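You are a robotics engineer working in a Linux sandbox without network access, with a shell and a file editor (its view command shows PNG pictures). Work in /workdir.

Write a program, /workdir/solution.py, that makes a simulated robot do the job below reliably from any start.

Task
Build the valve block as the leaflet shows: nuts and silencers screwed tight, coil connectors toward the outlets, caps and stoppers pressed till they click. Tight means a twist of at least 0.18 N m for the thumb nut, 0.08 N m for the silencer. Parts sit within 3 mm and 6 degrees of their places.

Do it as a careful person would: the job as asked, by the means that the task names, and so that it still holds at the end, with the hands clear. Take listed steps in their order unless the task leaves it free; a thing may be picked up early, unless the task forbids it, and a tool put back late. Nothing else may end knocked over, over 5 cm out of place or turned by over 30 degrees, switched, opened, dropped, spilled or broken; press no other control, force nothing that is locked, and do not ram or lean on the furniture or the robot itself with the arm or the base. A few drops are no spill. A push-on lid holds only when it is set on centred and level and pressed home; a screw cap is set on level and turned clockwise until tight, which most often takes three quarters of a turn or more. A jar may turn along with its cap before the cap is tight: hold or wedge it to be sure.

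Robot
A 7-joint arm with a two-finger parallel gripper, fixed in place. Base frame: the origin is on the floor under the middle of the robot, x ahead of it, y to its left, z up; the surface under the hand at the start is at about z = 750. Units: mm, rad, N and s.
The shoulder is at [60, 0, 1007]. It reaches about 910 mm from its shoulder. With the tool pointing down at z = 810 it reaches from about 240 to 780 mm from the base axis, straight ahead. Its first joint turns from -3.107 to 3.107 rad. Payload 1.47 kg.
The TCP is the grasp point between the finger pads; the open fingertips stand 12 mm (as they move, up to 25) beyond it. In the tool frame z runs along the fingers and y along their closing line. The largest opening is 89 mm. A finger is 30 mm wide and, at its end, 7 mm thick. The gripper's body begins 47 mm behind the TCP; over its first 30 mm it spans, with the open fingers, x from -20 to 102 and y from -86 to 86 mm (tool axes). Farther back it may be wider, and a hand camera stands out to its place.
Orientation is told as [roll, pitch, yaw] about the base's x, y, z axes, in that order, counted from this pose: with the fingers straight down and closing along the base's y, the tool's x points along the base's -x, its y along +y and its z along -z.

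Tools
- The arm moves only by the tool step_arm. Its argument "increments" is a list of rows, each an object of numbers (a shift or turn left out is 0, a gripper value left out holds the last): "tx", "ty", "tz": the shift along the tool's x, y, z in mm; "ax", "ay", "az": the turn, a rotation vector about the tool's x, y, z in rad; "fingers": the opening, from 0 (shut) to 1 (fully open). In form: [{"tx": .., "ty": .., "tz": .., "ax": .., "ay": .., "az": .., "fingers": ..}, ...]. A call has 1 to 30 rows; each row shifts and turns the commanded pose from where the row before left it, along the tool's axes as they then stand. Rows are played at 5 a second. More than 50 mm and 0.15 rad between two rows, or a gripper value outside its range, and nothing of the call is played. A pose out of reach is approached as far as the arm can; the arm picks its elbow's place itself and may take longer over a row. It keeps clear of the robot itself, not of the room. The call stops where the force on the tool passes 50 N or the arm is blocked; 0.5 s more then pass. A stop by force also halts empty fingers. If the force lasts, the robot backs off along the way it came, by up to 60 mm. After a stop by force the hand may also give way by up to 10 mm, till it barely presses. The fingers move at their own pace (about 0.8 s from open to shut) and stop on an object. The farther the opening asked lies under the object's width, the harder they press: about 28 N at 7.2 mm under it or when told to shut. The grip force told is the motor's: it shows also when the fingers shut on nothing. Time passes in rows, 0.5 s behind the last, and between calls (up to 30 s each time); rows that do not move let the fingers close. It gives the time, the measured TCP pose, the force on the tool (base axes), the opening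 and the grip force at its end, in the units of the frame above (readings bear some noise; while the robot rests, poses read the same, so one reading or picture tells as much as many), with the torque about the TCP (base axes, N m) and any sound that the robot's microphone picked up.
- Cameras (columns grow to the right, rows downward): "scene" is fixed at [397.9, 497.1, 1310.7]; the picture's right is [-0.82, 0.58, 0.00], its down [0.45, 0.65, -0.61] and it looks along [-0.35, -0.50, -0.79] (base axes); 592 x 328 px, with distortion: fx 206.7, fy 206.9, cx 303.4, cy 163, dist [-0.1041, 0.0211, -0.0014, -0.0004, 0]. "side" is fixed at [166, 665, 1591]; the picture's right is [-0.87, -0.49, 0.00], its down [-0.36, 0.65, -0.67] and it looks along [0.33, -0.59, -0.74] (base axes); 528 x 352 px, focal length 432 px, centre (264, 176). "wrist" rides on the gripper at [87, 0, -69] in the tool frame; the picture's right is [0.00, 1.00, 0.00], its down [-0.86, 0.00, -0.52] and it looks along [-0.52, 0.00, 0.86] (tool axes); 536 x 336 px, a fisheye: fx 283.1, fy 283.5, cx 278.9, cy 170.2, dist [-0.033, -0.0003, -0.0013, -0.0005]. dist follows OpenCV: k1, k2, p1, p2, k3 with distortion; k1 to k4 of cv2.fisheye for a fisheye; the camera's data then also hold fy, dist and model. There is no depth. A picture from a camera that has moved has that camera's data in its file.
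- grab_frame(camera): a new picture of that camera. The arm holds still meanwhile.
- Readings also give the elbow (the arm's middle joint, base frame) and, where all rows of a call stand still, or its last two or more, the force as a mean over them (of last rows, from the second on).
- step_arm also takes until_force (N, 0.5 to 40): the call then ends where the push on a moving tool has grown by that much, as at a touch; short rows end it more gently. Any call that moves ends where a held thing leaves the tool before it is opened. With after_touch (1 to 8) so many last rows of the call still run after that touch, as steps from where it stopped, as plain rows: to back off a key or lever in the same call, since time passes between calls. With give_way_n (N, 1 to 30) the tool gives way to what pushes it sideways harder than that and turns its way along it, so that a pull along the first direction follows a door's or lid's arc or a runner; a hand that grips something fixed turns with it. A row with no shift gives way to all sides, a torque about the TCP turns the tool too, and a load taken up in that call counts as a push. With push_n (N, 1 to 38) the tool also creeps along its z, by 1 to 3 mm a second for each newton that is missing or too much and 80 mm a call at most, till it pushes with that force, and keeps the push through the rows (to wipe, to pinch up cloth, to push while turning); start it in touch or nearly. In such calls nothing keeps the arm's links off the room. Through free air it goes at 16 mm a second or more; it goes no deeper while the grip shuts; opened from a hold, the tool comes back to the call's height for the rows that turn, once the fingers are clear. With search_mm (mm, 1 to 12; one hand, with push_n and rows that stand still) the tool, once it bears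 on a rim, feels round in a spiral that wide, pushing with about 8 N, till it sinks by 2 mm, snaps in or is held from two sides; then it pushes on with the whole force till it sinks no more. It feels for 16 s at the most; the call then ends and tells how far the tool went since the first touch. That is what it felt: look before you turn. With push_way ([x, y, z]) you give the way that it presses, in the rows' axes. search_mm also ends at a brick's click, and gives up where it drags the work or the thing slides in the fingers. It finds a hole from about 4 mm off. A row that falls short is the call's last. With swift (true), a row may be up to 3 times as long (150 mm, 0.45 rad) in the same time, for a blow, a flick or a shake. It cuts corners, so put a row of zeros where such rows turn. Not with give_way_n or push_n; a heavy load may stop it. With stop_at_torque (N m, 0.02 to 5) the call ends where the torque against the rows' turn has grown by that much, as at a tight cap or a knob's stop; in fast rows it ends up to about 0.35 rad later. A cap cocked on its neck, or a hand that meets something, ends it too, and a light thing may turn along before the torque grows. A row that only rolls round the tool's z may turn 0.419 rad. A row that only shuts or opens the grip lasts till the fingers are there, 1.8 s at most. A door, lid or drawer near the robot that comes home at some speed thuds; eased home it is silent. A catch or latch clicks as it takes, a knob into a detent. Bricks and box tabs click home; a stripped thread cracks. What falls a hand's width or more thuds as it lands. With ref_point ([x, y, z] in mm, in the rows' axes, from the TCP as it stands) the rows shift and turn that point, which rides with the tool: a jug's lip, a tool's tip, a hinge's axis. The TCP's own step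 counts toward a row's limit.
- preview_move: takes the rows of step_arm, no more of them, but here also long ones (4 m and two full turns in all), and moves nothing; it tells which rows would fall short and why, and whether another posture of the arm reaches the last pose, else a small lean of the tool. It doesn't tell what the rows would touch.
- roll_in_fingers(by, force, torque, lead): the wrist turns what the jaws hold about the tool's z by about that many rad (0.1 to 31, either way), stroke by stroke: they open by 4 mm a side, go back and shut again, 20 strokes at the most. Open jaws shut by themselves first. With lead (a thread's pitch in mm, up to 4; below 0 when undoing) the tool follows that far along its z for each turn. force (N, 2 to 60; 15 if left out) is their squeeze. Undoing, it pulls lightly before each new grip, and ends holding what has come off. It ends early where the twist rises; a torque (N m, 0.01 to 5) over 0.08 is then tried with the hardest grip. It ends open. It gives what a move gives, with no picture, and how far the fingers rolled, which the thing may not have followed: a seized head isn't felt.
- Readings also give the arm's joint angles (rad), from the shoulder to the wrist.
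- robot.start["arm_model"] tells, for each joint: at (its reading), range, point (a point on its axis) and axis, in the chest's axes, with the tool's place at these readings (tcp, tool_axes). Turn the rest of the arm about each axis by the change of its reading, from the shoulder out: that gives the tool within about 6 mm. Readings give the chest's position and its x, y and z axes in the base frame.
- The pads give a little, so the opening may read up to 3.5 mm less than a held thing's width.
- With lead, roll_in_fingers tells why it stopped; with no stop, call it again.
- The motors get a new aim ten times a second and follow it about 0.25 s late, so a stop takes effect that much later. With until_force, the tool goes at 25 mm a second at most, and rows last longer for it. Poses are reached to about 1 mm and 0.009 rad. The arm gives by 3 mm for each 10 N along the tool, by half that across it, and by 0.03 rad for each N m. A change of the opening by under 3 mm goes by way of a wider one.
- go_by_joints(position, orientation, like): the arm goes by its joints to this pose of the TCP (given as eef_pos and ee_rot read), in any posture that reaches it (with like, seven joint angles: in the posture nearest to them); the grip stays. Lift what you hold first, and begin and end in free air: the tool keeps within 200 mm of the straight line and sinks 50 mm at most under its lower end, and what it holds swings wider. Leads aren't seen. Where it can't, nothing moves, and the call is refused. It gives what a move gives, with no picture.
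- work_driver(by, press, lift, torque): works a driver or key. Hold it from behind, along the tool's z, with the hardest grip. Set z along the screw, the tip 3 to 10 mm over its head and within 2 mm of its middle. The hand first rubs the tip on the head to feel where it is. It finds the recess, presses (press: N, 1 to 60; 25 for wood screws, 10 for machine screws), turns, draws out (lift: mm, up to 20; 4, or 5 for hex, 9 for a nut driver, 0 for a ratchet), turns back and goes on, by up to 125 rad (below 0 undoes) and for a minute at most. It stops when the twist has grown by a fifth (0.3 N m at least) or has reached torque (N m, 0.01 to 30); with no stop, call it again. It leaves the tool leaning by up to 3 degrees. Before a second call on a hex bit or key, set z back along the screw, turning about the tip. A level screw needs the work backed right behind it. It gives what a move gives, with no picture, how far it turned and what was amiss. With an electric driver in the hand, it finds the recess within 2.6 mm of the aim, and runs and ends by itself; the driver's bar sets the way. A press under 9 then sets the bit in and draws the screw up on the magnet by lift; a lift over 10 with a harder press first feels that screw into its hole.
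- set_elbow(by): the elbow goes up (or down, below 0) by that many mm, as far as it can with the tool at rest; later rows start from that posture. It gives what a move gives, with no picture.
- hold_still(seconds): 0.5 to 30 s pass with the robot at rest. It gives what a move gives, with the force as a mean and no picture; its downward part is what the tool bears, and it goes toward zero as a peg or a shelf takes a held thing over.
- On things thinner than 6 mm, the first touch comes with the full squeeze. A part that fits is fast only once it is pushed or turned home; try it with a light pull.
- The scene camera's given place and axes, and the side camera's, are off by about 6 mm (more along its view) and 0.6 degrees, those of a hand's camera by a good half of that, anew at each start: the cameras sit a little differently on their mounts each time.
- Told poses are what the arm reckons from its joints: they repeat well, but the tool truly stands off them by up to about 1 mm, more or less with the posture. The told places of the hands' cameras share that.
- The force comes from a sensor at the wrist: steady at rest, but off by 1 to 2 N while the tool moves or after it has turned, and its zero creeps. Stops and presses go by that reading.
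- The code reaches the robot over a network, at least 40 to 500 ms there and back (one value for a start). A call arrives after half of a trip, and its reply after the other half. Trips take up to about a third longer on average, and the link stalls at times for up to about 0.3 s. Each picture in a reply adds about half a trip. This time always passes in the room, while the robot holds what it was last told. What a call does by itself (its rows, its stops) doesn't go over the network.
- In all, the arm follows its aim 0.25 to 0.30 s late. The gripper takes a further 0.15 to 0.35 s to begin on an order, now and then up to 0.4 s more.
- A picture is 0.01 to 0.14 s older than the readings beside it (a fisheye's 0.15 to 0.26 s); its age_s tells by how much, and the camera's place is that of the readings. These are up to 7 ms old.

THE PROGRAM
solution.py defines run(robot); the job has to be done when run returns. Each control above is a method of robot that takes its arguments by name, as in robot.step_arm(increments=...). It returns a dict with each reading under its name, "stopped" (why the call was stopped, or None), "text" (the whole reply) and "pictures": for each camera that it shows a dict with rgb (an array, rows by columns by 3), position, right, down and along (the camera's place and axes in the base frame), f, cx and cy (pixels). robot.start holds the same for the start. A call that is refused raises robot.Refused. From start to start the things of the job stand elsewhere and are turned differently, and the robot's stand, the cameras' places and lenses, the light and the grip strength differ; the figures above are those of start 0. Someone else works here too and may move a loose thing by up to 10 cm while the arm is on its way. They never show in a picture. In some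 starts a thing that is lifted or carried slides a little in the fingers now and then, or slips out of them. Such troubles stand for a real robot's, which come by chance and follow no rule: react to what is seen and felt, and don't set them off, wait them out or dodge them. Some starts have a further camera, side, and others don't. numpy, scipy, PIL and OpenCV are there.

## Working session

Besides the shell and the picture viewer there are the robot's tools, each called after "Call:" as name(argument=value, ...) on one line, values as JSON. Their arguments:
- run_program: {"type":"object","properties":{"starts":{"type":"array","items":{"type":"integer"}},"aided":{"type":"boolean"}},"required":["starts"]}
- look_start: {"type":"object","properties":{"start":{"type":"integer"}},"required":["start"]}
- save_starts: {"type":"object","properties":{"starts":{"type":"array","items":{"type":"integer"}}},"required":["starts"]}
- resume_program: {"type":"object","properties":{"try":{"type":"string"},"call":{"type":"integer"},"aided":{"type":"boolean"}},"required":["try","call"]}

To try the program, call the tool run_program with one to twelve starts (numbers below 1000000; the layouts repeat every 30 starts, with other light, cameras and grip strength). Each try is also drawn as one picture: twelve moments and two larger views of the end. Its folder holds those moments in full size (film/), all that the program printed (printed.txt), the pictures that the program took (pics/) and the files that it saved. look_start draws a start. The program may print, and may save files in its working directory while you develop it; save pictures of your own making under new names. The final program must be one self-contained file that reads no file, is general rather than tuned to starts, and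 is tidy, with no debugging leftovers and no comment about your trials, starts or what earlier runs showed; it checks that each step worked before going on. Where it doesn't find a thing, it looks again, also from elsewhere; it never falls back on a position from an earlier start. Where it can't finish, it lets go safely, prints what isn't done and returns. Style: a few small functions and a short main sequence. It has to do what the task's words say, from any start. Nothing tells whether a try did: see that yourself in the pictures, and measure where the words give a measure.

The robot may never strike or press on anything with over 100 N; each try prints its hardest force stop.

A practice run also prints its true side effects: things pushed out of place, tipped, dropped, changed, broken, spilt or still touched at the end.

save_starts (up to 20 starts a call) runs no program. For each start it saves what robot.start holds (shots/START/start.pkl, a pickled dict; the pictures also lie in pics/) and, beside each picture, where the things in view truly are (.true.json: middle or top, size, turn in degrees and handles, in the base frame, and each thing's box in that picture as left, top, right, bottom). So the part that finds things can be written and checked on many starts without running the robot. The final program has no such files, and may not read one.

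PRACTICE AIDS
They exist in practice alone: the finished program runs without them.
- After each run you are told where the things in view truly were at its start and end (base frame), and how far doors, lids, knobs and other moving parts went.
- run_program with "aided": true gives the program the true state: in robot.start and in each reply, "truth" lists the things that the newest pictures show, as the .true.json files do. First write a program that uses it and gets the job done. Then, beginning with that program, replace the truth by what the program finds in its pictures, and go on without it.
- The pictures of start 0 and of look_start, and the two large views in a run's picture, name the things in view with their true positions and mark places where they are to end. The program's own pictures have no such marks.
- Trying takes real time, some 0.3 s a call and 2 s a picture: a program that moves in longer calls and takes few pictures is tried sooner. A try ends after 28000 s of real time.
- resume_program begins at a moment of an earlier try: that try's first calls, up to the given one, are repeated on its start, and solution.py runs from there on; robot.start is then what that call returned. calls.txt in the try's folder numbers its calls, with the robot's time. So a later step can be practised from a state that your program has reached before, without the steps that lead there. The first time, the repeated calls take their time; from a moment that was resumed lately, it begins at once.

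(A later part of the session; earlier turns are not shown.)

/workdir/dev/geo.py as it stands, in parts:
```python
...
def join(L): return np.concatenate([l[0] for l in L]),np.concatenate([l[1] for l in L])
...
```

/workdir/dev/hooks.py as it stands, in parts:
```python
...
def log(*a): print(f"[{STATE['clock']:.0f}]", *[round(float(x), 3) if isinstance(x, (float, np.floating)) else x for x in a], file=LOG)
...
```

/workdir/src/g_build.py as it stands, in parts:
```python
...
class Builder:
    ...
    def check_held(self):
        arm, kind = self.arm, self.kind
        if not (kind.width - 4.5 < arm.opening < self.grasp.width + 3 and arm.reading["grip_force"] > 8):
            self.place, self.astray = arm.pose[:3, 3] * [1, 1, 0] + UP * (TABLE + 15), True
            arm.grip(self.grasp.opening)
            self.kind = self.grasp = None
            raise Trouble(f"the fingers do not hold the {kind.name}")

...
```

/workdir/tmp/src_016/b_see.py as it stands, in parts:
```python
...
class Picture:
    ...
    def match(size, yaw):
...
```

Call:
run_program(starts=[120,122,123,127,129,130,131,134,136,140,145,146], aided=true)

```text
start 120: the program ran to its end; ended at 1435 s after 744 calls; force stops 0; side effects: none; picture: runs/017_start120/film.png
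truly, at the start (base frame, mm): valve cartridge middle [739.0, 156.0, 784.0], turned 25.0 degrees; solenoid coil middle [467.0, -18.0, 765.0], turned 116.0 degrees; valve cartridge middle [490.0, 300.0, 789.0], turned -97.0 degrees; solenoid coil middle [607.0, -321.0, 781.0], turned 50.0 degrees; valve cartridge middle [546.0, 454.0, 784.0], turned -108.0 degrees; solenoid coil middle [467.0, -108.0, 765.0], turned 156.0 degrees; valve cartridge middle [787.0, 384.0, 784.0], turned 79.0 degrees; solenoid coil middle [537.0, -233.0, 781.0], turned 16.0 degrees; retaining plate middle [651.0, 5.0, 769.0], turned -98.0 degrees; coil cap middle [647.0, -176.0, 757.0], turned 167.0 degrees; coil cap middle [606.0, -211.0, 773.0], turned -64.0 degrees; coil cap middle [629.0, -389.0, 773.0], turned -1.0 degrees; coil cap middle [487.0, -452.0, 757.0], turned 32.0 degrees; thumb nut middle [621.0, 369.0, 782.0], turned 75.0 degrees; silencer middle [722.0, 262.0, 759.0], turned -61.0 degrees; test port stopper middle [444.0, 335.0, 767.0], turned 28.0 degrees
truly, at the end (base frame, mm): valve cartridge middle [566.0, -81.0, 798.0], turned -50.0 degrees; solenoid coil middle [559.0, -27.0, 807.0], turned -90.0 degrees; valve cartridge middle [566.0, -27.0, 798.0], turned 141.0 degrees; solenoid coil middle [560.0, 27.0, 807.0], turned -90.0 degrees; valve cartridge middle [566.0, 81.0, 798.0], turned -168.0 degrees; solenoid coil middle [560.0, 81.0, 807.0], turned -90.0 degrees; valve cartridge middle [566.0, 27.0, 798.0], turned 76.0 degrees; solenoid coil middle [559.0, -81.0, 807.0], turned -90.0 degrees; retaining plate middle [566.0, 0.0, 789.0], turned -90.0 degrees; coil cap middle [566.0, -81.0, 830.0], turned 85.0 degrees; coil cap middle [566.0, -27.0,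 830.0], turned -42.0 degrees; coil cap middle [566.0, 27.0, 830.0], turned 58.0 degrees; coil cap middle [566.0, 81.0, 830.0], turned 167.0 degrees; thumb nut middle [566.0, 124.0, 800.0], turned -86.0 degrees; silencer middle [518.0, -108.0, 795.0], turned -64.0 degrees; test port stopper middle [518.0, -27.0, 785.0], turned 43.0 degrees
The valve block is built.

start 122: the program ran to its end; ended at 1646 s after 772 calls; force stops 0; side effects: none; picture: runs/017_start122/film.png
truly, at the start (base frame, mm): valve cartridge middle [769.0, 331.0, 784.0], turned 72.0 degrees; solenoid coil middle [487.0, -186.0, 765.0], turned -172.0 degrees; valve cartridge middle [446.0, 136.0, 784.0], turned 146.0 degrees; solenoid coil middle [485.0, -314.0, 765.0], turned -102.0 degrees; valve cartridge middle [557.0, 213.0, 774.0], turned -6.0 degrees; solenoid coil middle [524.0, -79.0, 765.0], turned 153.0 degrees; valve cartridge middle [519.0, 292.0, 784.0], turned -159.0 degrees; solenoid coil middle [779.0, -247.0, 765.0], turned -174.0 degrees; retaining plate middle [710.0, 50.0, 769.0], turned -90.0 degrees; coil cap middle [759.0, -20.0, 757.0], turned -36.0 degrees; coil cap middle [757.0, -352.0, 757.0], turned -180.0 degrees; coil cap middle [720.0, -385.0, 757.0], turned -103.0 degrees; coil cap middle [662.0, -294.0, 773.0], turned 135.0 degrees; thumb nut middle [589.0, 434.0, 782.0], turned 175.0 degrees; silencer middle [554.0, 485.0, 768.0], turned 35.0 degrees; test port stopper middle [499.0, 396.0, 767.0], turned -91.0 degrees
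truly, at the end (base frame, mm): valve cartridge middle [616.0, 131.0, 798.0], turned 82.0 degrees; solenoid coil middle [610.0, 131.0, 807.0], turned -90.0 degrees; valve cartridge middle [616.0, -31.0, 798.0], turned 15.0 degrees; solenoid coil middle [610.0, 77.0, 807.0], turned -89.0 degrees; valve cartridge middle [616.0, 23.0, 798.0], turned -114.0 degrees; solenoid coil middle [610.0, 23.0, 807.0], turned -90.0 degrees; valve cartridge middle [616.0, 77.0, 798.0], turned 178.0 degrees; solenoid coil middle [610.0, -31.0, 807.0], turned -90.0 degrees; retaining plate middle [616.0, 51.0, 789.0], turned -90.0 degrees; coil cap middle [616.0, -31.0, 830.0], turned -43.0 degrees; coil cap middle [616.0, 77.0, 830.0], turned -128.0 degrees; coil cap middle [616.0, 131.0, 830.0], turned -46.0 degrees; coil cap middle [616.0, 23.0, 830.0], turned -173.0 degrees; thumb nut middle [616.0, 174.0, 800.0], turned 16.0 degrees; silencer middle [568.0, 158.0, 795.0], turned 69.0 degrees; test port stopper middle [568.0, 77.0, 785.0], turned -121.0 degrees
The valve block is built.

start 123: the program ran to its end; ended at 1750 s after 1058 calls; force stops 0; side effects: none; picture: runs/017_start123/film.png
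truly, at the start (base frame, mm): valve cartridge middle [553.0, 163.0, 774.0], turned -174.0 degrees; solenoid coil middle [498.0, -114.0, 765.0], turned 150.0 degrees; valve cartridge middle [483.0, 150.0, 784.0], turned 126.0 degrees; solenoid coil middle [765.0, -101.0, 765.0], turned 162.0 degrees; valve cartridge middle [829.0, 310.0, 784.0], turned 106.0 degrees; solenoid coil middle [624.0, -431.0, 765.0], turned 93.0 degrees; valve cartridge middle [768.0, 381.0, 784.0], turned 133.0 degrees; solenoid coil middle [643.0, -271.0, 781.0], turned 124.0 degrees; retaining plate middle [697.0, 27.0, 769.0], turned -84.0 degrees; coil cap middle [495.0, -266.0, 757.0], turned 54.0 degrees; coil cap middle [516.0, -360.0, 757.0], turned 59.0 degrees; coil cap middle [630.0, -172.0, 760.0], turned 29.0 degrees; coil cap middle [653.0, -349.0, 773.0], turned -169.0 degrees; thumb nut middle [622.0, 333.0, 782.0], turned 144.0 degrees; silencer middle [583.0, 424.0, 768.0], turned 38.0 degrees; test port stopper middle [774.0, 182.0, 767.0], turned 110.0 degrees
truly, at the end (base frame, mm): valve cartridge middle [616.0, -27.0, 798.0], turned 130.0 degrees; solenoid coil middle [610.0, -27.0, 807.0], turned -91.0 degrees; valve cartridge middle [616.0, -82.0, 798.0], turned 70.0 degrees; solenoid coil middle [610.0, -81.0, 807.0], turned -90.0 degrees; valve cartridge middle [616.0, 27.0, 798.0], turned 76.0 degrees; solenoid coil middle [610.0, 81.0, 807.0], turned -90.0 degrees; valve cartridge middle [616.0, 81.0, 798.0], turned 101.0 degrees; solenoid coil middle [611.0, 27.0, 807.0], turned -90.0 degrees; retaining plate middle [616.0, 0.0, 789.0], turned -90.0 degrees; coil cap middle [616.0, -27.0, 830.0], turned -135.0 degrees; coil cap middle [616.0, 81.0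, 830.0], turned 74.0 degrees; coil cap middle [616.0, -82.0, 830.0], turned -112.0 degrees; coil cap middle [616.0, 27.0, 830.0], turned -56.0 degrees; thumb nut middle [616.0, 124.0, 800.0], turned 27.0 degrees; silencer middle [568.0, 108.0, 795.0], turned 136.0 degrees; test port stopper middle [568.0, 27.0, 785.0], turned 151.0 degrees
The valve block is built.

start 127: the program ran to its end; ended at 1710 s after 776 calls; force stops 0; side effects: none; picture: runs/017_start127/film.png
truly, at the start (base frame, mm): valve cartridge middle [636.0, 170.0, 784.0], turned 93.0 degrees; solenoid coil middle [698.0, -227.0, 781.0], turned -147.0 degrees; valve cartridge middle [756.0, 248.0, 784.0], turned 105.0 degrees; solenoid coil middle [744.0, -151.0, 771.0], turned 6.0 degrees; valve cartridge middle [506.0, 132.0, 784.0], turned -105.0 degrees; solenoid coil middle [488.0, -350.0, 765.0], turned 177.0 degrees; valve cartridge middle [484.0, 326.0, 784.0], turned -91.0 degrees; solenoid coil middle [515.0, -145.0, 765.0], turned -25.0 degrees; retaining plate middle [694.0, 12.0, 769.0], turned -91.0 degrees; coil cap middle [495.0, -80.0, 757.0], turned 103.0 degrees; coil cap middle [740.0, -351.0, 773.0], turned 3.0 degrees; coil cap middle [752.0, -254.0, 773.0], turned 13.0 degrees; coil cap middle [496.0, -403.0, 757.0], turned 107.0 degrees; thumb nut middle [572.0, 335.0, 782.0], turned -90.0 degrees; silencer middle [584.0, 180.0, 767.0], turned 164.0 degrees; test port stopper middle [755.0, 102.0, 767.0], turned 132.0 degrees
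truly, at the end (base frame, mm): valve cartridge middle [616.0, -27.0, 798.0], turned 93.0 degrees; solenoid coil middle [610.0, -27.0, 807.0], turned -90.0 degrees; valve cartridge middle [616.0, 27.0, 798.0], turned 42.0 degrees; solenoid coil middle [610.0, 27.0, 807.0], turned -90.0 degrees; valve cartridge middle [616.0, -81.0, 798.0], turned 172.0 degrees; solenoid coil middle [609.0, 81.0, 807.0], turned -90.0 degrees; valve cartridge middle [616.0, 81.0, 798.0], turned -121.0 degrees; solenoid coil middle [610.0, -82.0, 807.0], turned -90.0 degrees; retaining plate middle [616.0, 0.0, 789.0], turned -90.0 degrees; coil cap middle [616.0, -81.0, 830.0], turned 35.0 degrees; coil cap middle [616.0, 27.0, 830.0], turned 23.0 degrees; coil cap middle [616.0, -27.0, 830.0], turned 108.0 degrees; coil cap middle [616.0, 81.0, 830.0], turned 159.0 degrees; thumb nut middle [616.0, 124.0, 800.0], turned 104.0 degrees; silencer middle [568.0, -108.0, 795.0], turned -77.0 degrees; test port stopper middle [568.0, -27.0, 785.0], turned 169.0 degrees
The valve block is built.

start 129: the program ran to its end; ended at 1313 s after 685 calls; force stops 0; side effects: none; picture: runs/017_start129/film.png
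truly, at the start (base frame, mm): valve cartridge middle [733.0, 135.0, 784.0], turned -5.0 degrees; solenoid coil middle [583.0, -480.0, 781.0], turned -96.0 degrees; valve cartridge middle [408.0, 23.0, 784.0], turned -31.0 degrees; solenoid coil middle [719.0, -310.0, 765.0], turned -125.0 degrees; valve cartridge middle [452.0, 186.0, 784.0], turned -154.0 degrees; solenoid coil middle [421.0, -428.0, 765.0], turned -21.0 degrees; valve cartridge middle [391.0, -143.0, 784.0], turned -89.0 degrees; solenoid coil middle [680.0, -567.0, 781.0], turned -144.0 degrees; retaining plate middle [649.0, -217.0, 769.0], turned -88.0 degrees; coil cap middle [512.0, -650.0, 757.0], turned 27.0 degrees; coil cap middle [466.0, -619.0, 757.0], turned -129.0 degrees; coil cap middle [750.0, -527.0, 757.0], turned 19.0 degrees; coil cap middle [469.0, -571.0, 757.0], turned 171.0 degrees; thumb nut middle [605.0, 84.0, 782.0], turned -24.0 degrees; silencer middle [687.0, 229.0, 768.0], turned -107.0 degrees; test port stopper middle [609.0, -32.0, 767.0], turned 115.0 degrees
truly, at the end (base frame, mm): valve cartridge middle [566.0, -173.0, 798.0], turned -65.0 degrees; solenoid coil middle [560.0, -119.0, 807.0], turned -90.0 degrees; valve cartridge middle [566.0, -227.0, 798.0], turned -84.0 degrees; solenoid coil middle [559.0, -281.0, 807.0], turned -90.0 degrees; valve cartridge middle [566.0, -119.0, 798.0], turned -139.0 degrees; solenoid coil middle [560.0, -227.0, 807.0], turned -90.0 degrees; valve cartridge middle [566.0, -281.0, 798.0], turned -149.0 degrees; solenoid coil middle [559.0, -173.0, 807.0], turned -90.0 degrees; retaining plate middle [566.0, -200.0, 789.0], turned -90.0 degrees; coil cap middle [566.0, -119.0, 830.0], turned 76.0 degrees; coil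 cap middle [566.0, -173.0, 830.0], turned -65.0 degrees; coil cap middle [566.0, -227.0, 830.0], turned 45.0 degrees; coil cap middle [566.0, -281.0, 830.0], turned 126.0 degrees; thumb nut middle [566.0, -324.0, 800.0], turned 41.0 degrees; silencer middle [518.0, -92.0, 795.0], turned -106.0 degrees; test port stopper middle [518.0, -227.0, 785.0], turned 85.0 degrees
The valve block is built.

start 130: the program ran to its end; ended at 1848 s after 1120 calls; force stops 0; side effects: none; picture: runs/017_start130/film.png
truly, at the start (base frame, mm): valve cartridge middle [754.0, 367.0, 784.0], turned 0.0 degrees; solenoid coil middle [438.0, -90.0, 765.0], turned 131.0 degrees; valve cartridge middle [721.0, 428.0, 784.0], turned -107.0 degrees; solenoid coil middle [522.0, -450.0, 765.0], turned 7.0 degrees; valve cartridge middle [393.0, 236.0, 784.0], turned 14.0 degrees; solenoid coil middle [668.0, -282.0, 781.0], turned 101.0 degrees; valve cartridge middle [710.0, 175.0, 784.0], turned 124.0 degrees; solenoid coil middle [509.0, -256.0, 781.0], turned -28.0 degrees; retaining plate middle [660.0, 0.0, 769.0], turned -90.0 degrees; coil cap middle [705.0, -40.0, 757.0], turned 177.0 degrees; coil cap middle [565.0, -394.0, 773.0], turned -179.0 degrees; coil cap middle [663.0, -430.0, 757.0], turned -78.0 degrees; coil cap middle [618.0, -392.0, 773.0], turned 39.0 degrees; thumb nut middle [521.0, 211.0, 782.0], turned -37.0 degrees; silencer middle [613.0, 96.0, 768.0], turned -179.0 degrees; test port stopper middle [598.0, -63.0, 767.0], turned 151.0 degrees
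truly, at the end (base frame, mm): valve cartridge middle [566.0, 27.0, 798.0], turned -79.0 degrees; solenoid coil middle [560.0, -27.0, 807.0], turned -90.0 degrees; valve cartridge middle [566.0, 81.0, 798.0], turned 168.0 degrees; solenoid coil middle [560.0, 27.0, 807.0], turned -90.0 degrees; valve cartridge middle [566.0, -27.0, 798.0], turned 12.0 degrees; solenoid coil middle [560.0, 81.0, 807.0], turned -90.0 degrees; valve cartridge middle [566.0, -82.0, 798.0], turned -1.0 degrees; solenoid coil middle [560.0, -81.0, 807.0], turned -90.0 degrees; retaining plate middle [566.0, -1.0, 789.0], turned -90.0 degrees; coil cap middle [566.0, -82.0, 830.0], turned 179.0 degrees; coil cap middle [566.0, -27.0, 830.0], turned -171.0 degrees; coil cap middle [663.0, -430.0, 757.0], turned -78.0 degrees; coil cap middle [618.0, -392.0, 773.0], turned 39.0 degrees; thumb nut middle [566.0, -124.0, 800.0], turned 1.0 degrees; silencer middle [518.0, -108.0, 795.0], turned 175.0 degrees; test port stopper middle [518.0, -27.0, 785.0], turned 117.0 degrees
Not done, because the camera cannot be brought to a place. Left to fit: cap, cap.

start 131: the program ran to its end; ended at 1361 s after 799 calls; force stops 0; side effects: none; picture: runs/017_start131/film.png
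truly, at the start (base frame, mm): valve cartridge middle [681.0, 114.0, 784.0], turned 38.0 degrees; solenoid coil middle [757.0, -359.0, 765.0], turned -147.0 degrees; valve cartridge middle [626.0, 389.0, 784.0], turned 8.0 degrees; solenoid coil middle [427.0, -181.0, 765.0], turned -141.0 degrees; valve cartridge middle [371.0, 244.0, 784.0], turned 165.0 degrees; solenoid coil middle [454.0, -391.0, 767.0], turned -95.0 degrees; valve cartridge middle [741.0, 149.0, 784.0], turned -108.0 degrees; solenoid coil middle [459.0, -226.0, 765.0], turned -153.0 degrees; retaining plate middle [677.0, -82.0, 769.0], turned -97.0 degrees; coil cap middle [423.0, -296.0, 757.0], turned -59.0 degrees; coil cap middle [655.0, -471.0, 773.0], turned 27.0 degrees; coil cap middle [439.0, -451.0, 757.0], turned -141.0 degrees; coil cap middle [725.0, -260.0, 757.0], turned 112.0 degrees; thumb nut middle [523.0, 248.0, 782.0], turned -172.0 degrees; silencer middle [696.0, 287.0, 768.0], turned 48.0 degrees; test port stopper middle [779.0, 323.0, 767.0], turned 138.0 degrees
truly, at the end (base frame, mm): valve cartridge middle [566.0, -131.0, 798.0], turned -45.0 degrees; solenoid coil middle [560.0, 31.0, 807.0], turned -90.0 degrees; valve cartridge middle [566.0, 31.0, 798.0], turned -52.0 degrees; solenoid coil middle [560.0, -131.0, 807.0], turned -90.0 degrees; valve cartridge middle [566.0, -23.0, 798.0], turned 45.0 degrees; solenoid coil middle [560.0, -77.0, 807.0], turned -90.0 degrees; valve cartridge middle [566.0, -77.0, 798.0], turned 177.0 degrees; solenoid coil middle [560.0, -23.0, 807.0], turned -90.0 degrees; retaining plate middle [566.0, -50.0, 789.0], turned -90.0 degrees; coil cap middle [423.0, -296.0, 757.0], turned -59.0 degrees; coil cap middle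 [655.0, -471.0, 773.0], turned 27.0 degrees; coil cap middle [439.0, -451.0, 757.0], turned -141.0 degrees; coil cap middle [725.0, -260.0, 757.0], turned 112.0 degrees; thumb nut middle [566.0, 74.0, 800.0], turned 17.0 degrees; silencer middle [518.0, -158.0, 795.0], turned 37.0 degrees; test port stopper middle [518.0, -23.0, 785.0], turned 59.0 degrees
Not done, because the camera cannot be brought to a place. Left to fit: cap, cap, cap, cap.

start 134: the program ran to its end; ended at 1458 s after 799 calls; force stops 0; side effects: none; picture: runs/017_start134/film.png
truly, at the start (base frame, mm): valve cartridge middle [426.0, 168.0, 760.0], turned 45.0 degrees; solenoid coil middle [491.0, -396.0, 781.0], turned -52.0 degrees; valve cartridge middle [724.0, 249.0, 784.0], turned -32.0 degrees; solenoid coil middle [654.0, -348.0, 765.0], turned 46.0 degrees; valve cartridge middle [399.0, 141.0, 784.0], turned 38.0 degrees; solenoid coil middle [724.0, -266.0, 765.0], turned -86.0 degrees; valve cartridge middle [752.0, 481.0, 784.0], turned -28.0 degrees; solenoid coil middle [496.0, -127.0, 771.0], turned 20.0 degrees; retaining plate middle [668.0, 10.0, 769.0], turned -79.0 degrees; coil cap middle [640.0, -80.0, 757.0], turned -36.0 degrees; coil cap middle [454.0, 40.0, 757.0], turned -105.0 degrees; coil cap middle [458.0, -12.0, 757.0], turned -38.0 degrees; coil cap middle [495.0, -335.0, 773.0], turned 70.0 degrees; thumb nut middle [630.0, 413.0, 782.0], turned -138.0 degrees; silencer middle [740.0, 382.0, 768.0], turned 4.0 degrees; test port stopper middle [352.0, 388.0, 767.0], turned -177.0 degrees
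truly, at the end (base frame, mm): valve cartridge middle [566.0, 23.0, 798.0], turned 127.0 degrees; solenoid coil middle [560.0, 131.0, 807.0], turned -90.0 degrees; valve cartridge middle [566.0, 77.0, 798.0], turned -99.0 degrees; solenoid coil middle [561.0, 77.0, 807.0], turned -90.0 degrees; valve cartridge middle [566.0, -31.0, 798.0], turned -97.0 degrees; solenoid coil middle [559.0, 23.0, 807.0], turned -90.0 degrees; valve cartridge middle [566.0, 131.0, 798.0], turned -39.0 degrees; solenoid coil middle [559.0, -31.0, 807.0], turned -90.0 degrees; retaining plate middle [566.0, 50.0, 789.0], turned -90.0 degrees; coil cap middle [566.0, -31.0, 830.0], turned -51.0 degrees; coil cap middle [566.0, 23.0, 830.0], turned -60.0 degrees; coil cap middle [566.0, 77.0, 830.0], turned -91.0 degrees; coil cap middle [566.0, 131.0, 830.0], turned 121.0 degrees; thumb nut middle [566.0, 174.0, 800.0], turned 80.0 degrees; silencer middle [518.0, 158.0, 795.0], turned 17.0 degrees; test port stopper middle [518.0, 77.0, 785.0], turned 138.0 degrees
The valve block is built.

start 136: the program ran to its end; ended at 1911 s after 1032 calls; force stops 0; side effects: none; picture: runs/017_start136/film.png
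truly, at the start (base frame, mm): valve cartridge middle [719.0, 271.0, 784.0], turned 69.0 degrees; solenoid coil middle [438.0, -191.0, 765.0], turned 6.0 degrees; valve cartridge middle [765.0, 334.0, 784.0], turned 56.0 degrees; solenoid coil middle [535.0, -77.0, 781.0], turned 167.0 degrees; valve cartridge middle [698.0, 529.0, 784.0], turned -84.0 degrees; solenoid coil middle [475.0, -111.0, 781.0], turned 73.0 degrees; valve cartridge middle [366.0, 172.0, 784.0], turned -155.0 degrees; solenoid coil middle [725.0, -139.0, 765.0], turned 130.0 degrees; retaining plate middle [662.0, 130.0, 769.0], turned -91.0 degrees; coil cap middle [609.0, -39.0, 757.0], turned -180.0 degrees; coil cap middle [623.0, -307.0, 760.0], turned -4.0 degrees; coil cap middle [580.0, -336.0, 757.0], turned 0.0 degrees; coil cap middle [484.0, -340.0, 757.0], turned -50.0 degrees; thumb nut middle [517.0, 461.0, 782.0], turned 78.0 degrees; silencer middle [730.0, 450.0, 768.0], turned 169.0 degrees; test port stopper middle [727.0, 131.0, 767.0], turned -125.0 degrees
truly, at the end (base frame, mm): valve cartridge middle [566.0, 19.0, 798.0], turned 122.0 degrees; solenoid coil middle [438.0, -191.0, 765.0], turned 6.0 degrees; valve cartridge middle [566.0, 73.0, 798.0], turned -50.0 degrees; solenoid coil middle [537.0, -142.0, 781.0], turned 164.0 degrees; valve cartridge middle [566.0, 181.0, 798.0], turned -101.0 degrees; solenoid coil middle [475.0, -111.0, 781.0], turned 73.0 degrees; valve cartridge middle [566.0, 127.0, 798.0], turned 102.0 degrees; solenoid coil middle [725.0, -139.0, 765.0], turned 130.0 degrees; retaining plate middle [565.0, 99.0, 789.0], turned -90.0 degrees; coil cap middle [609.0, -39.0, 757.0], turned -180.0 degrees; coil cap middle [623.0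, -307.0, 760.0], turned -4.0 degrees; coil cap middle [580.0, -336.0, 757.0], turned 0.0 degrees; coil cap middle [484.0, -340.0, 757.0], turned -50.0 degrees; thumb nut middle [390.0, 362.0, 758.0], turned 140.0 degrees; silencer middle [730.0, 450.0, 768.0], turned 169.0 degrees; test port stopper middle [727.0, 131.0, 767.0], turned -125.0 degrees
Not done, because the thumb nut did not go in. Left to fit: thumb nut, thumb nut, silencer, silencer, stopper, stopper, blue coil, black coil, blue coil, black coil, cap, cap, cap, cap.

start 140: the program ran to its end; ended at 1429 s after 1061 calls; force stops 0; side effects: none; picture: runs/017_start140/film.png
truly, at the start (base frame, mm): valve cartridge middle [345.0, 113.0, 784.0], turned 155.0 degrees; solenoid coil middle [721.0, -284.0, 765.0], turned 48.0 degrees; valve cartridge middle [594.0, 420.0, 784.0], turned -78.0 degrees; solenoid coil middle [572.0, -224.0, 767.0], turned 46.0 degrees; valve cartridge middle [727.0, 68.0, 784.0], turned -178.0 degrees; solenoid coil middle [558.0, -501.0, 765.0], turned 119.0 degrees; valve cartridge middle [763.0, 175.0, 760.0], turned 119.0 degrees; solenoid coil middle [543.0, -433.0, 781.0], turned 68.0 degrees; retaining plate middle [651.0, -50.0, 769.0], turned -89.0 degrees; coil cap middle [674.0, -473.0, 760.0], turned 12.0 degrees; coil cap middle [438.0, -40.0, 757.0], turned 136.0 degrees; coil cap middle [428.0, -435.0, 757.0], turned -72.0 degrees; coil cap middle [747.0, -420.0, 757.0], turned -26.0 degrees; thumb nut middle [561.0, 328.0, 782.0], turned -110.0 degrees; silencer middle [427.0, 107.0, 768.0], turned 21.0 degrees; test port stopper middle [679.0, 135.0, 777.0], turned 52.0 degrees
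truly, at the end (base frame, mm): valve cartridge middle [566.0, -77.0, 798.0], turned 120.0 degrees; solenoid coil middle [560.0, -76.0, 807.0], turned -91.0 degrees; valve cartridge middle [566.0, 31.0, 798.0], turned -146.0 degrees; solenoid coil middle [559.0, -131.0, 807.0], turned -87.0 degrees; valve cartridge middle [566.0, -131.0, 798.0], turned 107.0 degrees; solenoid coil middle [558.0, -501.0, 765.0], turned 119.0 degrees; valve cartridge middle [566.0, -23.0, 798.0], turned -148.0 degrees; solenoid coil middle [560.0, -23.0, 807.0], turned 89.0 degrees; retaining plate middle [566.0, -50.0, 789.0], turned -90.0 degrees; coil cap middle [674.0, -473.0, 760.0], turned 12.0 degrees; coil cap middle [438.0, -40.0, 757.0], turned 136.0 degrees; coil cap middle [428.0, -435.0, 757.0], turned -72.0 degrees; coil cap middle [747.0, -420.0, 757.0], turned -26.0 degrees; thumb nut middle [566.0, 74.0, 800.0], turned 75.0 degrees; silencer middle [518.0, -158.0, 795.0], turned 120.0 degrees; test port stopper middle [518.0, -77.0, 785.0], turned 37.0 degrees
Not done, because the camera cannot be brought to a place. Left to fit: black coil, cap, cap, cap, cap.

start 145: the program ran to its end; ended at 1431 s after 726 calls; force stops 0; side effects: none; picture: runs/017_start145/film.png
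truly, at the start (base frame, mm): valve cartridge middle [575.0, 473.0, 784.0], turned 76.0 degrees; solenoid coil middle [449.0, -95.0, 765.0], turned 65.0 degrees; valve cartridge middle [745.0, 312.0, 784.0], turned 39.0 degrees; solenoid coil middle [404.0, -188.0, 771.0], turned -135.0 degrees; valve cartridge middle [631.0, 193.0, 784.0], turned -32.0 degrees; solenoid coil middle [579.0, -158.0, 781.0], turned -89.0 degrees; valve cartridge middle [355.0, 271.0, 784.0], turned 51.0 degrees; solenoid coil middle [739.0, -218.0, 765.0], turned 54.0 degrees; retaining plate middle [696.0, 14.0, 769.0], turned -110.0 degrees; coil cap middle [699.0, -378.0, 757.0], turned -81.0 degrees; coil cap middle [469.0, -18.0, 757.0], turned 42.0 degrees; coil cap middle [526.0, -138.0, 757.0], turned -115.0 degrees; coil cap middle [515.0, -419.0, 757.0], turned 124.0 degrees; thumb nut middle [526.0, 423.0, 782.0], turned -113.0 degrees; silencer middle [498.0, 207.0, 759.0], turned -82.0 degrees; test port stopper middle [484.0, 117.0, 767.0], turned -126.0 degrees
truly, at the end (base frame, mm): valve cartridge middle [566.0, 131.0, 798.0], turned -36.0 degrees; solenoid coil middle [560.0, 23.0, 807.0], turned -90.0 degrees; valve cartridge middle [566.0, 77.0, 798.0], turned 13.0 degrees; solenoid coil middle [560.0, -31.0, 807.0], turned -90.0 degrees; valve cartridge middle [566.0, -31.0, 798.0], turned -78.0 degrees; solenoid coil middle [560.0, 131.0, 807.0], turned -90.0 degrees; valve cartridge middle [566.0, 23.0, 798.0], turned 51.0 degrees; solenoid coil middle [560.0, 77.0, 807.0], turned -90.0 degrees; retaining plate middle [566.0, 49.0, 789.0], turned -90.0 degrees; coil cap middle [566.0, 77.0, 830.0], turned -99.0 degrees; coil cap middle [566.0, -31.0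, 830.0], turned 41.0 degrees; coil cap middle [566.0, 23.0, 830.0], turned -25.0 degrees; coil cap middle [566.0, 131.0, 830.0], turned -177.0 degrees; thumb nut middle [566.0, 174.0, 800.0], turned 83.0 degrees; silencer middle [518.0, 158.0, 795.0], turned -39.0 degrees; test port stopper middle [518.0, 23.0, 785.0], turned -141.0 degrees
The valve block is built.

start 146: the program ran to its end; ended at 1556 s after 710 calls; force stops 0; side effects: none; picture: runs/017_start146/film.png
truly, at the start (base frame, mm): valve cartridge middle [438.0, -170.0, 784.0], turned 176.0 degrees; solenoid coil middle [712.0, -541.0, 765.0], turned 0.0 degrees; valve cartridge middle [357.0, 63.0, 784.0], turned -21.0 degrees; solenoid coil middle [730.0, -224.0, 765.0], turned 3.0 degrees; valve cartridge middle [730.0, -100.0, 784.0], turned -28.0 degrees; solenoid coil middle [593.0, -587.0, 781.0], turned 140.0 degrees; valve cartridge middle [376.0, -205.0, 784.0], turned 19.0 degrees; solenoid coil middle [441.0, -384.0, 765.0], turned 84.0 degrees; retaining plate middle [660.0, -200.0, 769.0], turned -90.0 degrees; coil cap middle [672.0, -486.0, 773.0], turned -132.0 degrees; coil cap middle [562.0, -436.0, 773.0], turned 58.0 degrees; coil cap middle [544.0, -656.0, 757.0], turned -177.0 degrees; coil cap middle [543.0, -375.0, 757.0], turned -43.0 degrees; thumb nut middle [548.0, 75.0, 782.0], turned -90.0 degrees; silencer middle [432.0, 64.0, 768.0], turned -42.0 degrees; test port stopper middle [436.0, -93.0, 767.0], turned 92.0 degrees
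truly, at the end (base frame, mm): valve cartridge middle [566.0, -281.0, 798.0], turned 116.0 degrees; solenoid coil middle [560.0, -227.0, 807.0], turned -90.0 degrees; valve cartridge middle [566.0, -119.0, 798.0], turned -51.0 degrees; solenoid coil middle [560.0, -172.0, 807.0], turned -90.0 degrees; valve cartridge middle [566.0, -173.0, 798.0], turned -58.0 degrees; solenoid coil middle [560.0, -119.0, 807.0], turned -90.0 degrees; valve cartridge middle [566.0, -227.0, 798.0], turned -3.0 degrees; solenoid coil middle [560.0, -281.0, 807.0], turned -90.0 degrees; retaining plate middle [566.0, -199.0, 789.0], turned -90.0 degrees; coil cap middle [566.0, -173.0, 830.0], turned 7.0 degrees; coil cap middle [566.0, -227.0, 830.0], turned 35.0 degrees; coil cap middle [566.0, -119.0, 830.0], turned -91.0 degrees; coil cap middle [566.0, -281.0, 830.0], turned -163.0 degrees; thumb nut middle [566.0, -324.0, 800.0], turned 128.0 degrees; silencer middle [518.0, -92.0, 795.0], turned 11.0 degrees; test port stopper middle [518.0, -227.0, 785.0], turned -148.0 degrees
The valve block is built.
```

```bash
cd /workdir; for r in runs/017_*; do echo "$r: $(grep -c 'not in reach' $r/log.txt) nir; $(grep TROUBLE $r/log.txt | sed -e 's/TROUBLE//; s/the //g; s/fingers do not hold/slip/; s/camera cannot be brought to a place/CAM/' | tr '\n' ';' | cut -c1-520)"; done; grep -m1 -B5 -A6 "\] preview" runs/017_start131/log.txt | cut -c1-1100
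```

```text
runs/017_start120: 0 nir; [1355]  a cap was moved;
runs/017_start122: 0 nir; [245]  slip cartridge;[1275]  slip black coil;
runs/017_start123: 2 nir; [84]  slip cartridge;[129]  slip cartridge;[158]  a cartridge was moved;[617]  a thumb nut was moved;[1411]  slip cap;[1615]  no cap could be brought upright;
runs/017_start127: 0 nir; [318]  a plate was moved;[360]  slip plate;
runs/017_start129: 0 nir; 
runs/017_start130: 269 nir; [89]  slip cartridge;[435]  slip plate;[1341]  a pose is out of reach;[1360]  a pose is out of reach;[1377]  a pose is out of reach;[1409]  slip blue coil;[1433]  a pose is out of reach;[1537]  slip black coil;[1649]  a cap was moved;[1764]  a pose is out of reach;[1800]  a pose is out of reach;[1800]  CAM;[1800]  CAM;[1800]  CAM;[1800]  CAM;[1800]  CAM;[1800]  CAM;[1800]  CAM;[1800]  CAM;
runs/017_start131: 150 nir; [684]  slip silencer;[1092]  a pose is out of reach;[1092]  a pose is out of reach;[1134]  a pose is out of reach;[1281]  a pose is out of reach;[1307]  a pose is out of reach;[1331]  a pose is out of reach;[1331]  CAM;[1331]  CAM;[1331]  CAM;[1331]  CAM;[1331]  CAM;[1331]  CAM;[1331]  CAM;
runs/017_start134: 0 nir; 
runs/017_start136: 0 nir; [78]  slip cartridge;[182]  cartridge does not sit in its place;[286]  cartridge did not go in;[372]  cartridge did not go in;[500]  slip cartridge;[711]  a plate was moved;[777]  plate does not sit in its place;[802]  a plate was moved;[823]  hand cannot get to a plate;[906]  plate does not sit in its place;[932]  a plate was moved;[1020]  a thumb nut is no longer where it was;[1051]  a thumb nut is no longer where it was;[1249]  thumb nut does not sit in its place;[1372]  thumb nut did not go in;[1459]  thumb nut
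runs/017_start140: 301 nir; [880]  slip stopper;[915]  slip stopper;[1148]  a pose is out of reach;[1170]  a pose is out of reach;[1194]  a pose is out of reach;[1244]  slip blue coil;[1282]  slip blue coil;[1388]  a pose is out of reach;[1396]  CAM;[1399]  CAM;[1403]  CAM;[1407]  CAM;[1410]  CAM;[1414]  CAM;[1418]  CAM;[1422]  CAM;[1426]  CAM;
runs/017_start145: 0 nir; [1283]  a cap is no longer where it was;
runs/017_start146: 0 nir; [1386]  slip cap;
   . [507.2, -87.2, 906.5] [0.001, -0.152, -2.183] F [0.1, -0.2, 0.1] Tz 0.01 w 39.3 0.1 J [-2.  -0.2  1.8  2.1  0.1  1.  -1.2]  
   . picture 106
[959] SITS? blue coil [ 0.25 -0.18 -0.36] turn 0.861 q 0.568 TRUE noid coil [560.0, -131.0, 807.0] y-90.0 t0
   . [460.2, -389.4, 871.3] [0.004, -0.149, -1.745] F [0.3, -0.1, 0.2] Tz 0.01 w 39.3 0.0 J [-3.  -0.6  2.1  1.9  0.5  0.9 -2.5]  
   . picture 107
[963] preview 10 would fall short: row 4, 5, 6, 7 (row 4: joint 1 at its end (1 is at the shoulder); short by 6.0 mm and 0.052 rad; another posture of the arm reaches the last pose) [([460.0, -389.0, 871.0], 474, -2.1), ([465.0, -404.0, 871.0], 492, -2.1), ([470.0, -419.0, 869.0], 511, -2.1), ([475.0, -434.0, 867.0], 531, -2.0), ([479.0, -448.0, 865.0], 553, -2.0), ([484.0, -463.0, 862.0], 575, -1.9), ([489.0, -478.0, 860.0], 598, -1.9), ([489.0, -478.0, 860.0], 598, -1.9), ([489.0, -478.0, 858.0], 597, -1.9), ([489.0, -478.0, 858.0], 597, -1.9)]
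[963] not in reach 0 [ 488.83 -477.76  857.86] 597.203 -1.897
[963] preview 25 would fall short: row 13, 18, 19, 20, 21, 22 (row 13: joint 1 at its end (1 is at the shoulder); short by 0.0 mm and 0.122 rad; another posture of the arm reaches the last pose) [([460.0, -389.0, 910.0], 484, -2.1), ([480.0, -375.0, 930.0], 495, -2.1), ([500.0, -361.0, 950.0], 508, -2.1), ([520.0, -347.0, 950.0], 515, -2.1), ([520.0, -347.0, 950.0], 515, -2.1), ([520.0, -347.0, 950.0], 515, -2.1), ([520.0, -347.0, 950.0], 515, -2.1), ([520.0, -347.0, 950.0], 515, -2.1), ([520.0, -347.0, 950.0], 525, -2.1), ([520.0, -347.0, 950.0], 536, -2.1), ([520.0, -347.0, 950.0], 547, -2.1), ([520.0, -347.0, 950.0], 558, -2.1), ([520.0, -347.0, 950.0], 569, -2.0), ([520.0, -347.0, 950.0], 569, -2.0), ([520.0, -347.0, 950.0], 569, -2.0), ([520.0, -347.0, 950.0], 569, -2.0), ([520.0, -347.0, 950.0], 569, -2.0), ([514.0, -373.0, 950.0], 577, -2.0), ([508.0, -399.0, 932.0], 580, -2.0), ([501.0, -425.0, 913.0], 585, -2.0), ([495.0, -452.0, 895.0], 592, -1.9), ([489.0, -478.0, 876.0], 600, -1.9), ([489.0, -478.0, 876.0], 600, -1.9), ([489.0, -478.0, 858.0], 597, -1.9), ([489.0, -478.0,
[963] not in reach 1 [ 488.83 -477.76  857.86] 597.203 -1.897
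[963] preview 12 would fall short: row 8, 9 (row 8: joint 1 at its end (1 is at the shoulder); short by 10.0 mm and 0.122 rad; another posture of the arm reaches the last pose) [([460.0, -389.0, 871.0], 474, -2.1), ([464.0, -398.0, 871.0], 487, -2.0), ([469.0, -407.0, 871.0], 500, -1.9), ([473.0, -416.0, 871.0], 513, -1.8), ([477.0, -425.0, 871.0], 526, -1.7), ([481.0, -434.0, 871.0], 540, -1.5), ([485.0, -442.0, 871.0], 553, -1.4), ([489.0, -451.0, 871.0], 566, -1.3), ([493.0, -460.0, 871.0], 580, -1.2), ([493.0, -460.0, 871.0], 580, -1.2), ([493.0, -460.0, 871.0], 580, -1.2), ([493.0, -460.0, 871.0], 580, -1.2)]
[963] not in reach 0 [ 492.87 -460.08  871.19] 579.511 -1.193
[963] preview 26 would fall short: row 22, 23 (row 22: joint 1 at its end (1 is at the shoulder); short by 11.0 mm and 0.017 rad; another posture of the arm reaches the last pose) [([460.0, -389.0, 910.0], 484, -2.1), ([480.0, -373.0, 930.0], 494, -2.1), ([500.0, -356.0, 950.0], 505, -2.1), ([520.0, -340.0, 950.0], 511, -2.1), ([520.0, -340.0, 950.0], 511, -2.1), ([520.0, -340.0, 950.0], 511, -2.1), ([520.0, -340.0, 950.0], 511, -2.1), ([520.0, -340.0, 950.0], 511, -2.1), ([520.0, -340.0, 950.0], 516, -1.9), ([520.0, -340.0, 950.0], 521, -1.8), ([520.0, -340.0, 950.0], 526, -1.7), ([520.0, -340.0, 950.0], 531, -1.5), ([520.0, -340.0, 950.0], 536, -1.4), ([520.0, -340.0, 950.0], 541, -1.3), ([520.0, -340.0, 950.0], 545, -1.1), ([520.0, -340.0, 950.0], 545, -1.1), ([520.0, -340.0, 950.0], 545, -1.1), ([520.0, -340.0, 950.0], 545, -1.1), ([520.0, -340.0, 950.0], 545, -1.1), ([513.0, -370.0, 950.0], 557, -1.2), ([506.0, -400.0, 930.0], 564, -1.2), ([500.0, -430.0, 911.0], 573, -1.2), ([493.0, -460.0, 891.0], 584, -1.2), ([493.0, -460.0, 891.0], 584, -1.2), ([493.0, -460.0, 871.0], 580, -
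```

```bash
cd /workdir && cat > tmp/j.py <<'E'
import re,glob,numpy as np,sys
for f in sorted(glob.glob(sys.argv[1]+'/log.txt')):
    out=[];st=0;t=0;n=0;tot=0
    for l in open(f):
        if l[0]=='[': t=l[1:l.index(']')]
        m=re.match(r'   \. \[(.*?)\] .* J \[(.*?)\]',l)
        if m:
            p=np.array(m[1].split(','),float);J=np.array(m[2].split(),float); tot+=1
            s=abs(J[2])>1.4; n+=s
            if s!=st: out.append(f"{t}{'+' if s else '-'}"); st=s
    print(f[5:17],n,tot,' '.join(out)[:150])
E
python3 tmp/j.py 'runs/017*'; grep "preview" runs/017_start123/log.txt | cut -c1-260; grep -h "\] preview" runs/017_start1[34]*/log.txt | sed -e 's/.*(row [0-9]*: //; s/;.*//' | sort | uniq -c | sort -rn | head -5; grep -B22 -m1 "\] preview" runs/017_start131/log.txt | grep " J " | sed -e 's/ F .* J / J /' | cut -c1-110
```

```text
017_start120 49 377 995+ 1041- 1041+ 1057- 1068+ 1098- 1098+ 1168- 1168+ 1177- 1266+ 1273-
017_start122 152 391 1104+ 1243- 1260+ 1275- 1292+ 1355- 1355+ 1355- 1380+ 1418- 1426+ 1460- 1469+ 1571- 1571+ 1615- 1615+ 1615-
017_start123 39 522 158+ 158- 170+ 170- 182+ 234- 1388+ 1394- 1411+ 1411- 1685+ 1691- 1720+ 1726- 1726+ 1726- 1726+
017_start127 146 391 184+ 184- 318+ 318- 337+ 1106- 1115+ 1153- 1162+ 1199-
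017_start129 7 352 973+ 981- 1097+ 1103- 1287+ 1287- 1287+ 1287-
017_start130 139 418 435+ 452- 500+ 500- 1244+ 1277- 1277+ 1321- 1321+ 1409- 1413+ 1509- 1509+ 1597- 1597+ 1607- 1607+ 1607- 1607+ 1704- 1712+ 1747- 1755+
017_start131 87 320 949+ 988- 996+ 1016- 1016+ 1025- 1041+ 1066- 1066+ 1143- 1201+ 1237- 1246+ 1246- 1246+
017_start134 10 406 208+ 208- 810+ 810- 1018+ 1027- 1052+ 1052- 1088+ 1095-
017_start136 193 540 150+ 157- 174+ 182- 194+ 378- 410+ 543- 552+ 560- 616+ 777- 777+ 790- 797+ 802- 816+ 823- 823+ 823- 852+ 869- 869+ 906- 906+ 906- 906+ 918- 925+ 932- 
017_start140 51 371 989+ 995- 1075+ 1075- 1133+ 1151- 1163+ 1244- 1247+ 1247- 1375+
017_start145 135 365 154+ 180- 189+ 216- 224+ 695- 732+ 904- 904+ 913- 913+ 943- 1019+ 1028-
017_start146 136 363 281+ 290- 939+ 1120- 1120+ 1212- 1212+ 1224- 1248+ 1386- 1386+ 1386- 1480+ 1489- 1525+ 1525- 1525+ 1525-
[208] preview 10 would fall short: row 7 (row 7: joint 1 at its end (1 is at the shoulder); short by 11.0 mm and 0.087 rad; another posture of the arm reaches the last pose) [([433.0, -303.0, 881.0], 400, -2.1), ([439.0, -316.0, 881.0], 418, -2.1), ([445.0, -3
[208] preview 24 would fall short: row 20, 21 (row 20: joint 1 at its end (1 is at the shoulder); short by 11.0 mm and 0.035 rad; another posture of the arm reaches the last pose) [([433.0, -303.0, 910.0], 410, -2.1), ([462.0, -294.0, 930.0], 434, -2.1), ([491
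    716 joint 1 at its end (1 is at the shoulder)
      4 joint 1, 7 at its end (1 is at the shoulder)
   . [431.4, -186.1, 789.2] [0.002, -0.003, 2.234] J [-1.3  0.2  0.8  2.4 -0.3  0.6  0.7]  
   . [431.3, -186.1, 789.3] [0.002, -0.002, 2.234] J [-1.3  0.2  0.8  2.4 -0.3  0.6  0.7]  
   . [431.2, -186.2, 817.6] [0.002, -0.002, 2.234] J [-1.3  0.1  0.9  2.4 -0.2  0.6  0.6]  
   . [565.6, -131.6, 881.4] [0.0, -0.002, 3.138] J [-1.1  0.4  0.9  1.9 -0.4  1.   0. ]  
   . [565.1, -131.2, 878.3] [0.0, 0.0, 3.138] J [-1.1  0.4  0.9  2.  -0.4  1.   0. ]  
   . [565.8, -131.3, 831.2] [0.0, -0.002, 3.138] J [-1.1  0.5  0.9  2.  -0.5  0.9  0.1] stopped in row 21: the
   . [565.8, -131.3, 831.2] [0.0, -0.002, 3.138] J [-1.1  0.5  0.9  2.  -0.5  0.9  0.1]  
   . [564.9, -131.4, 865.5] [0.0, 0.0, 3.138] J [-1.1  0.5  0.9  2.  -0.4  0.9  0.1]  
   . [515.2, -132.7, 893.4] [-0.002, 0.403, 3.131] J [-1.5 -0.2  1.2  2.5  0.7  0.4 -0.8]  
   . [507.2, -87.2, 906.5] [0.001, -0.152, -2.183] J [-2.  -0.2  1.8  2.1  0.1  1.  -1.2]  
   . [460.2, -389.4, 871.3] [0.004, -0.149, -1.745] J [-3.  -0.6  2.1  1.9  0.5  0.9 -2.5]  
```

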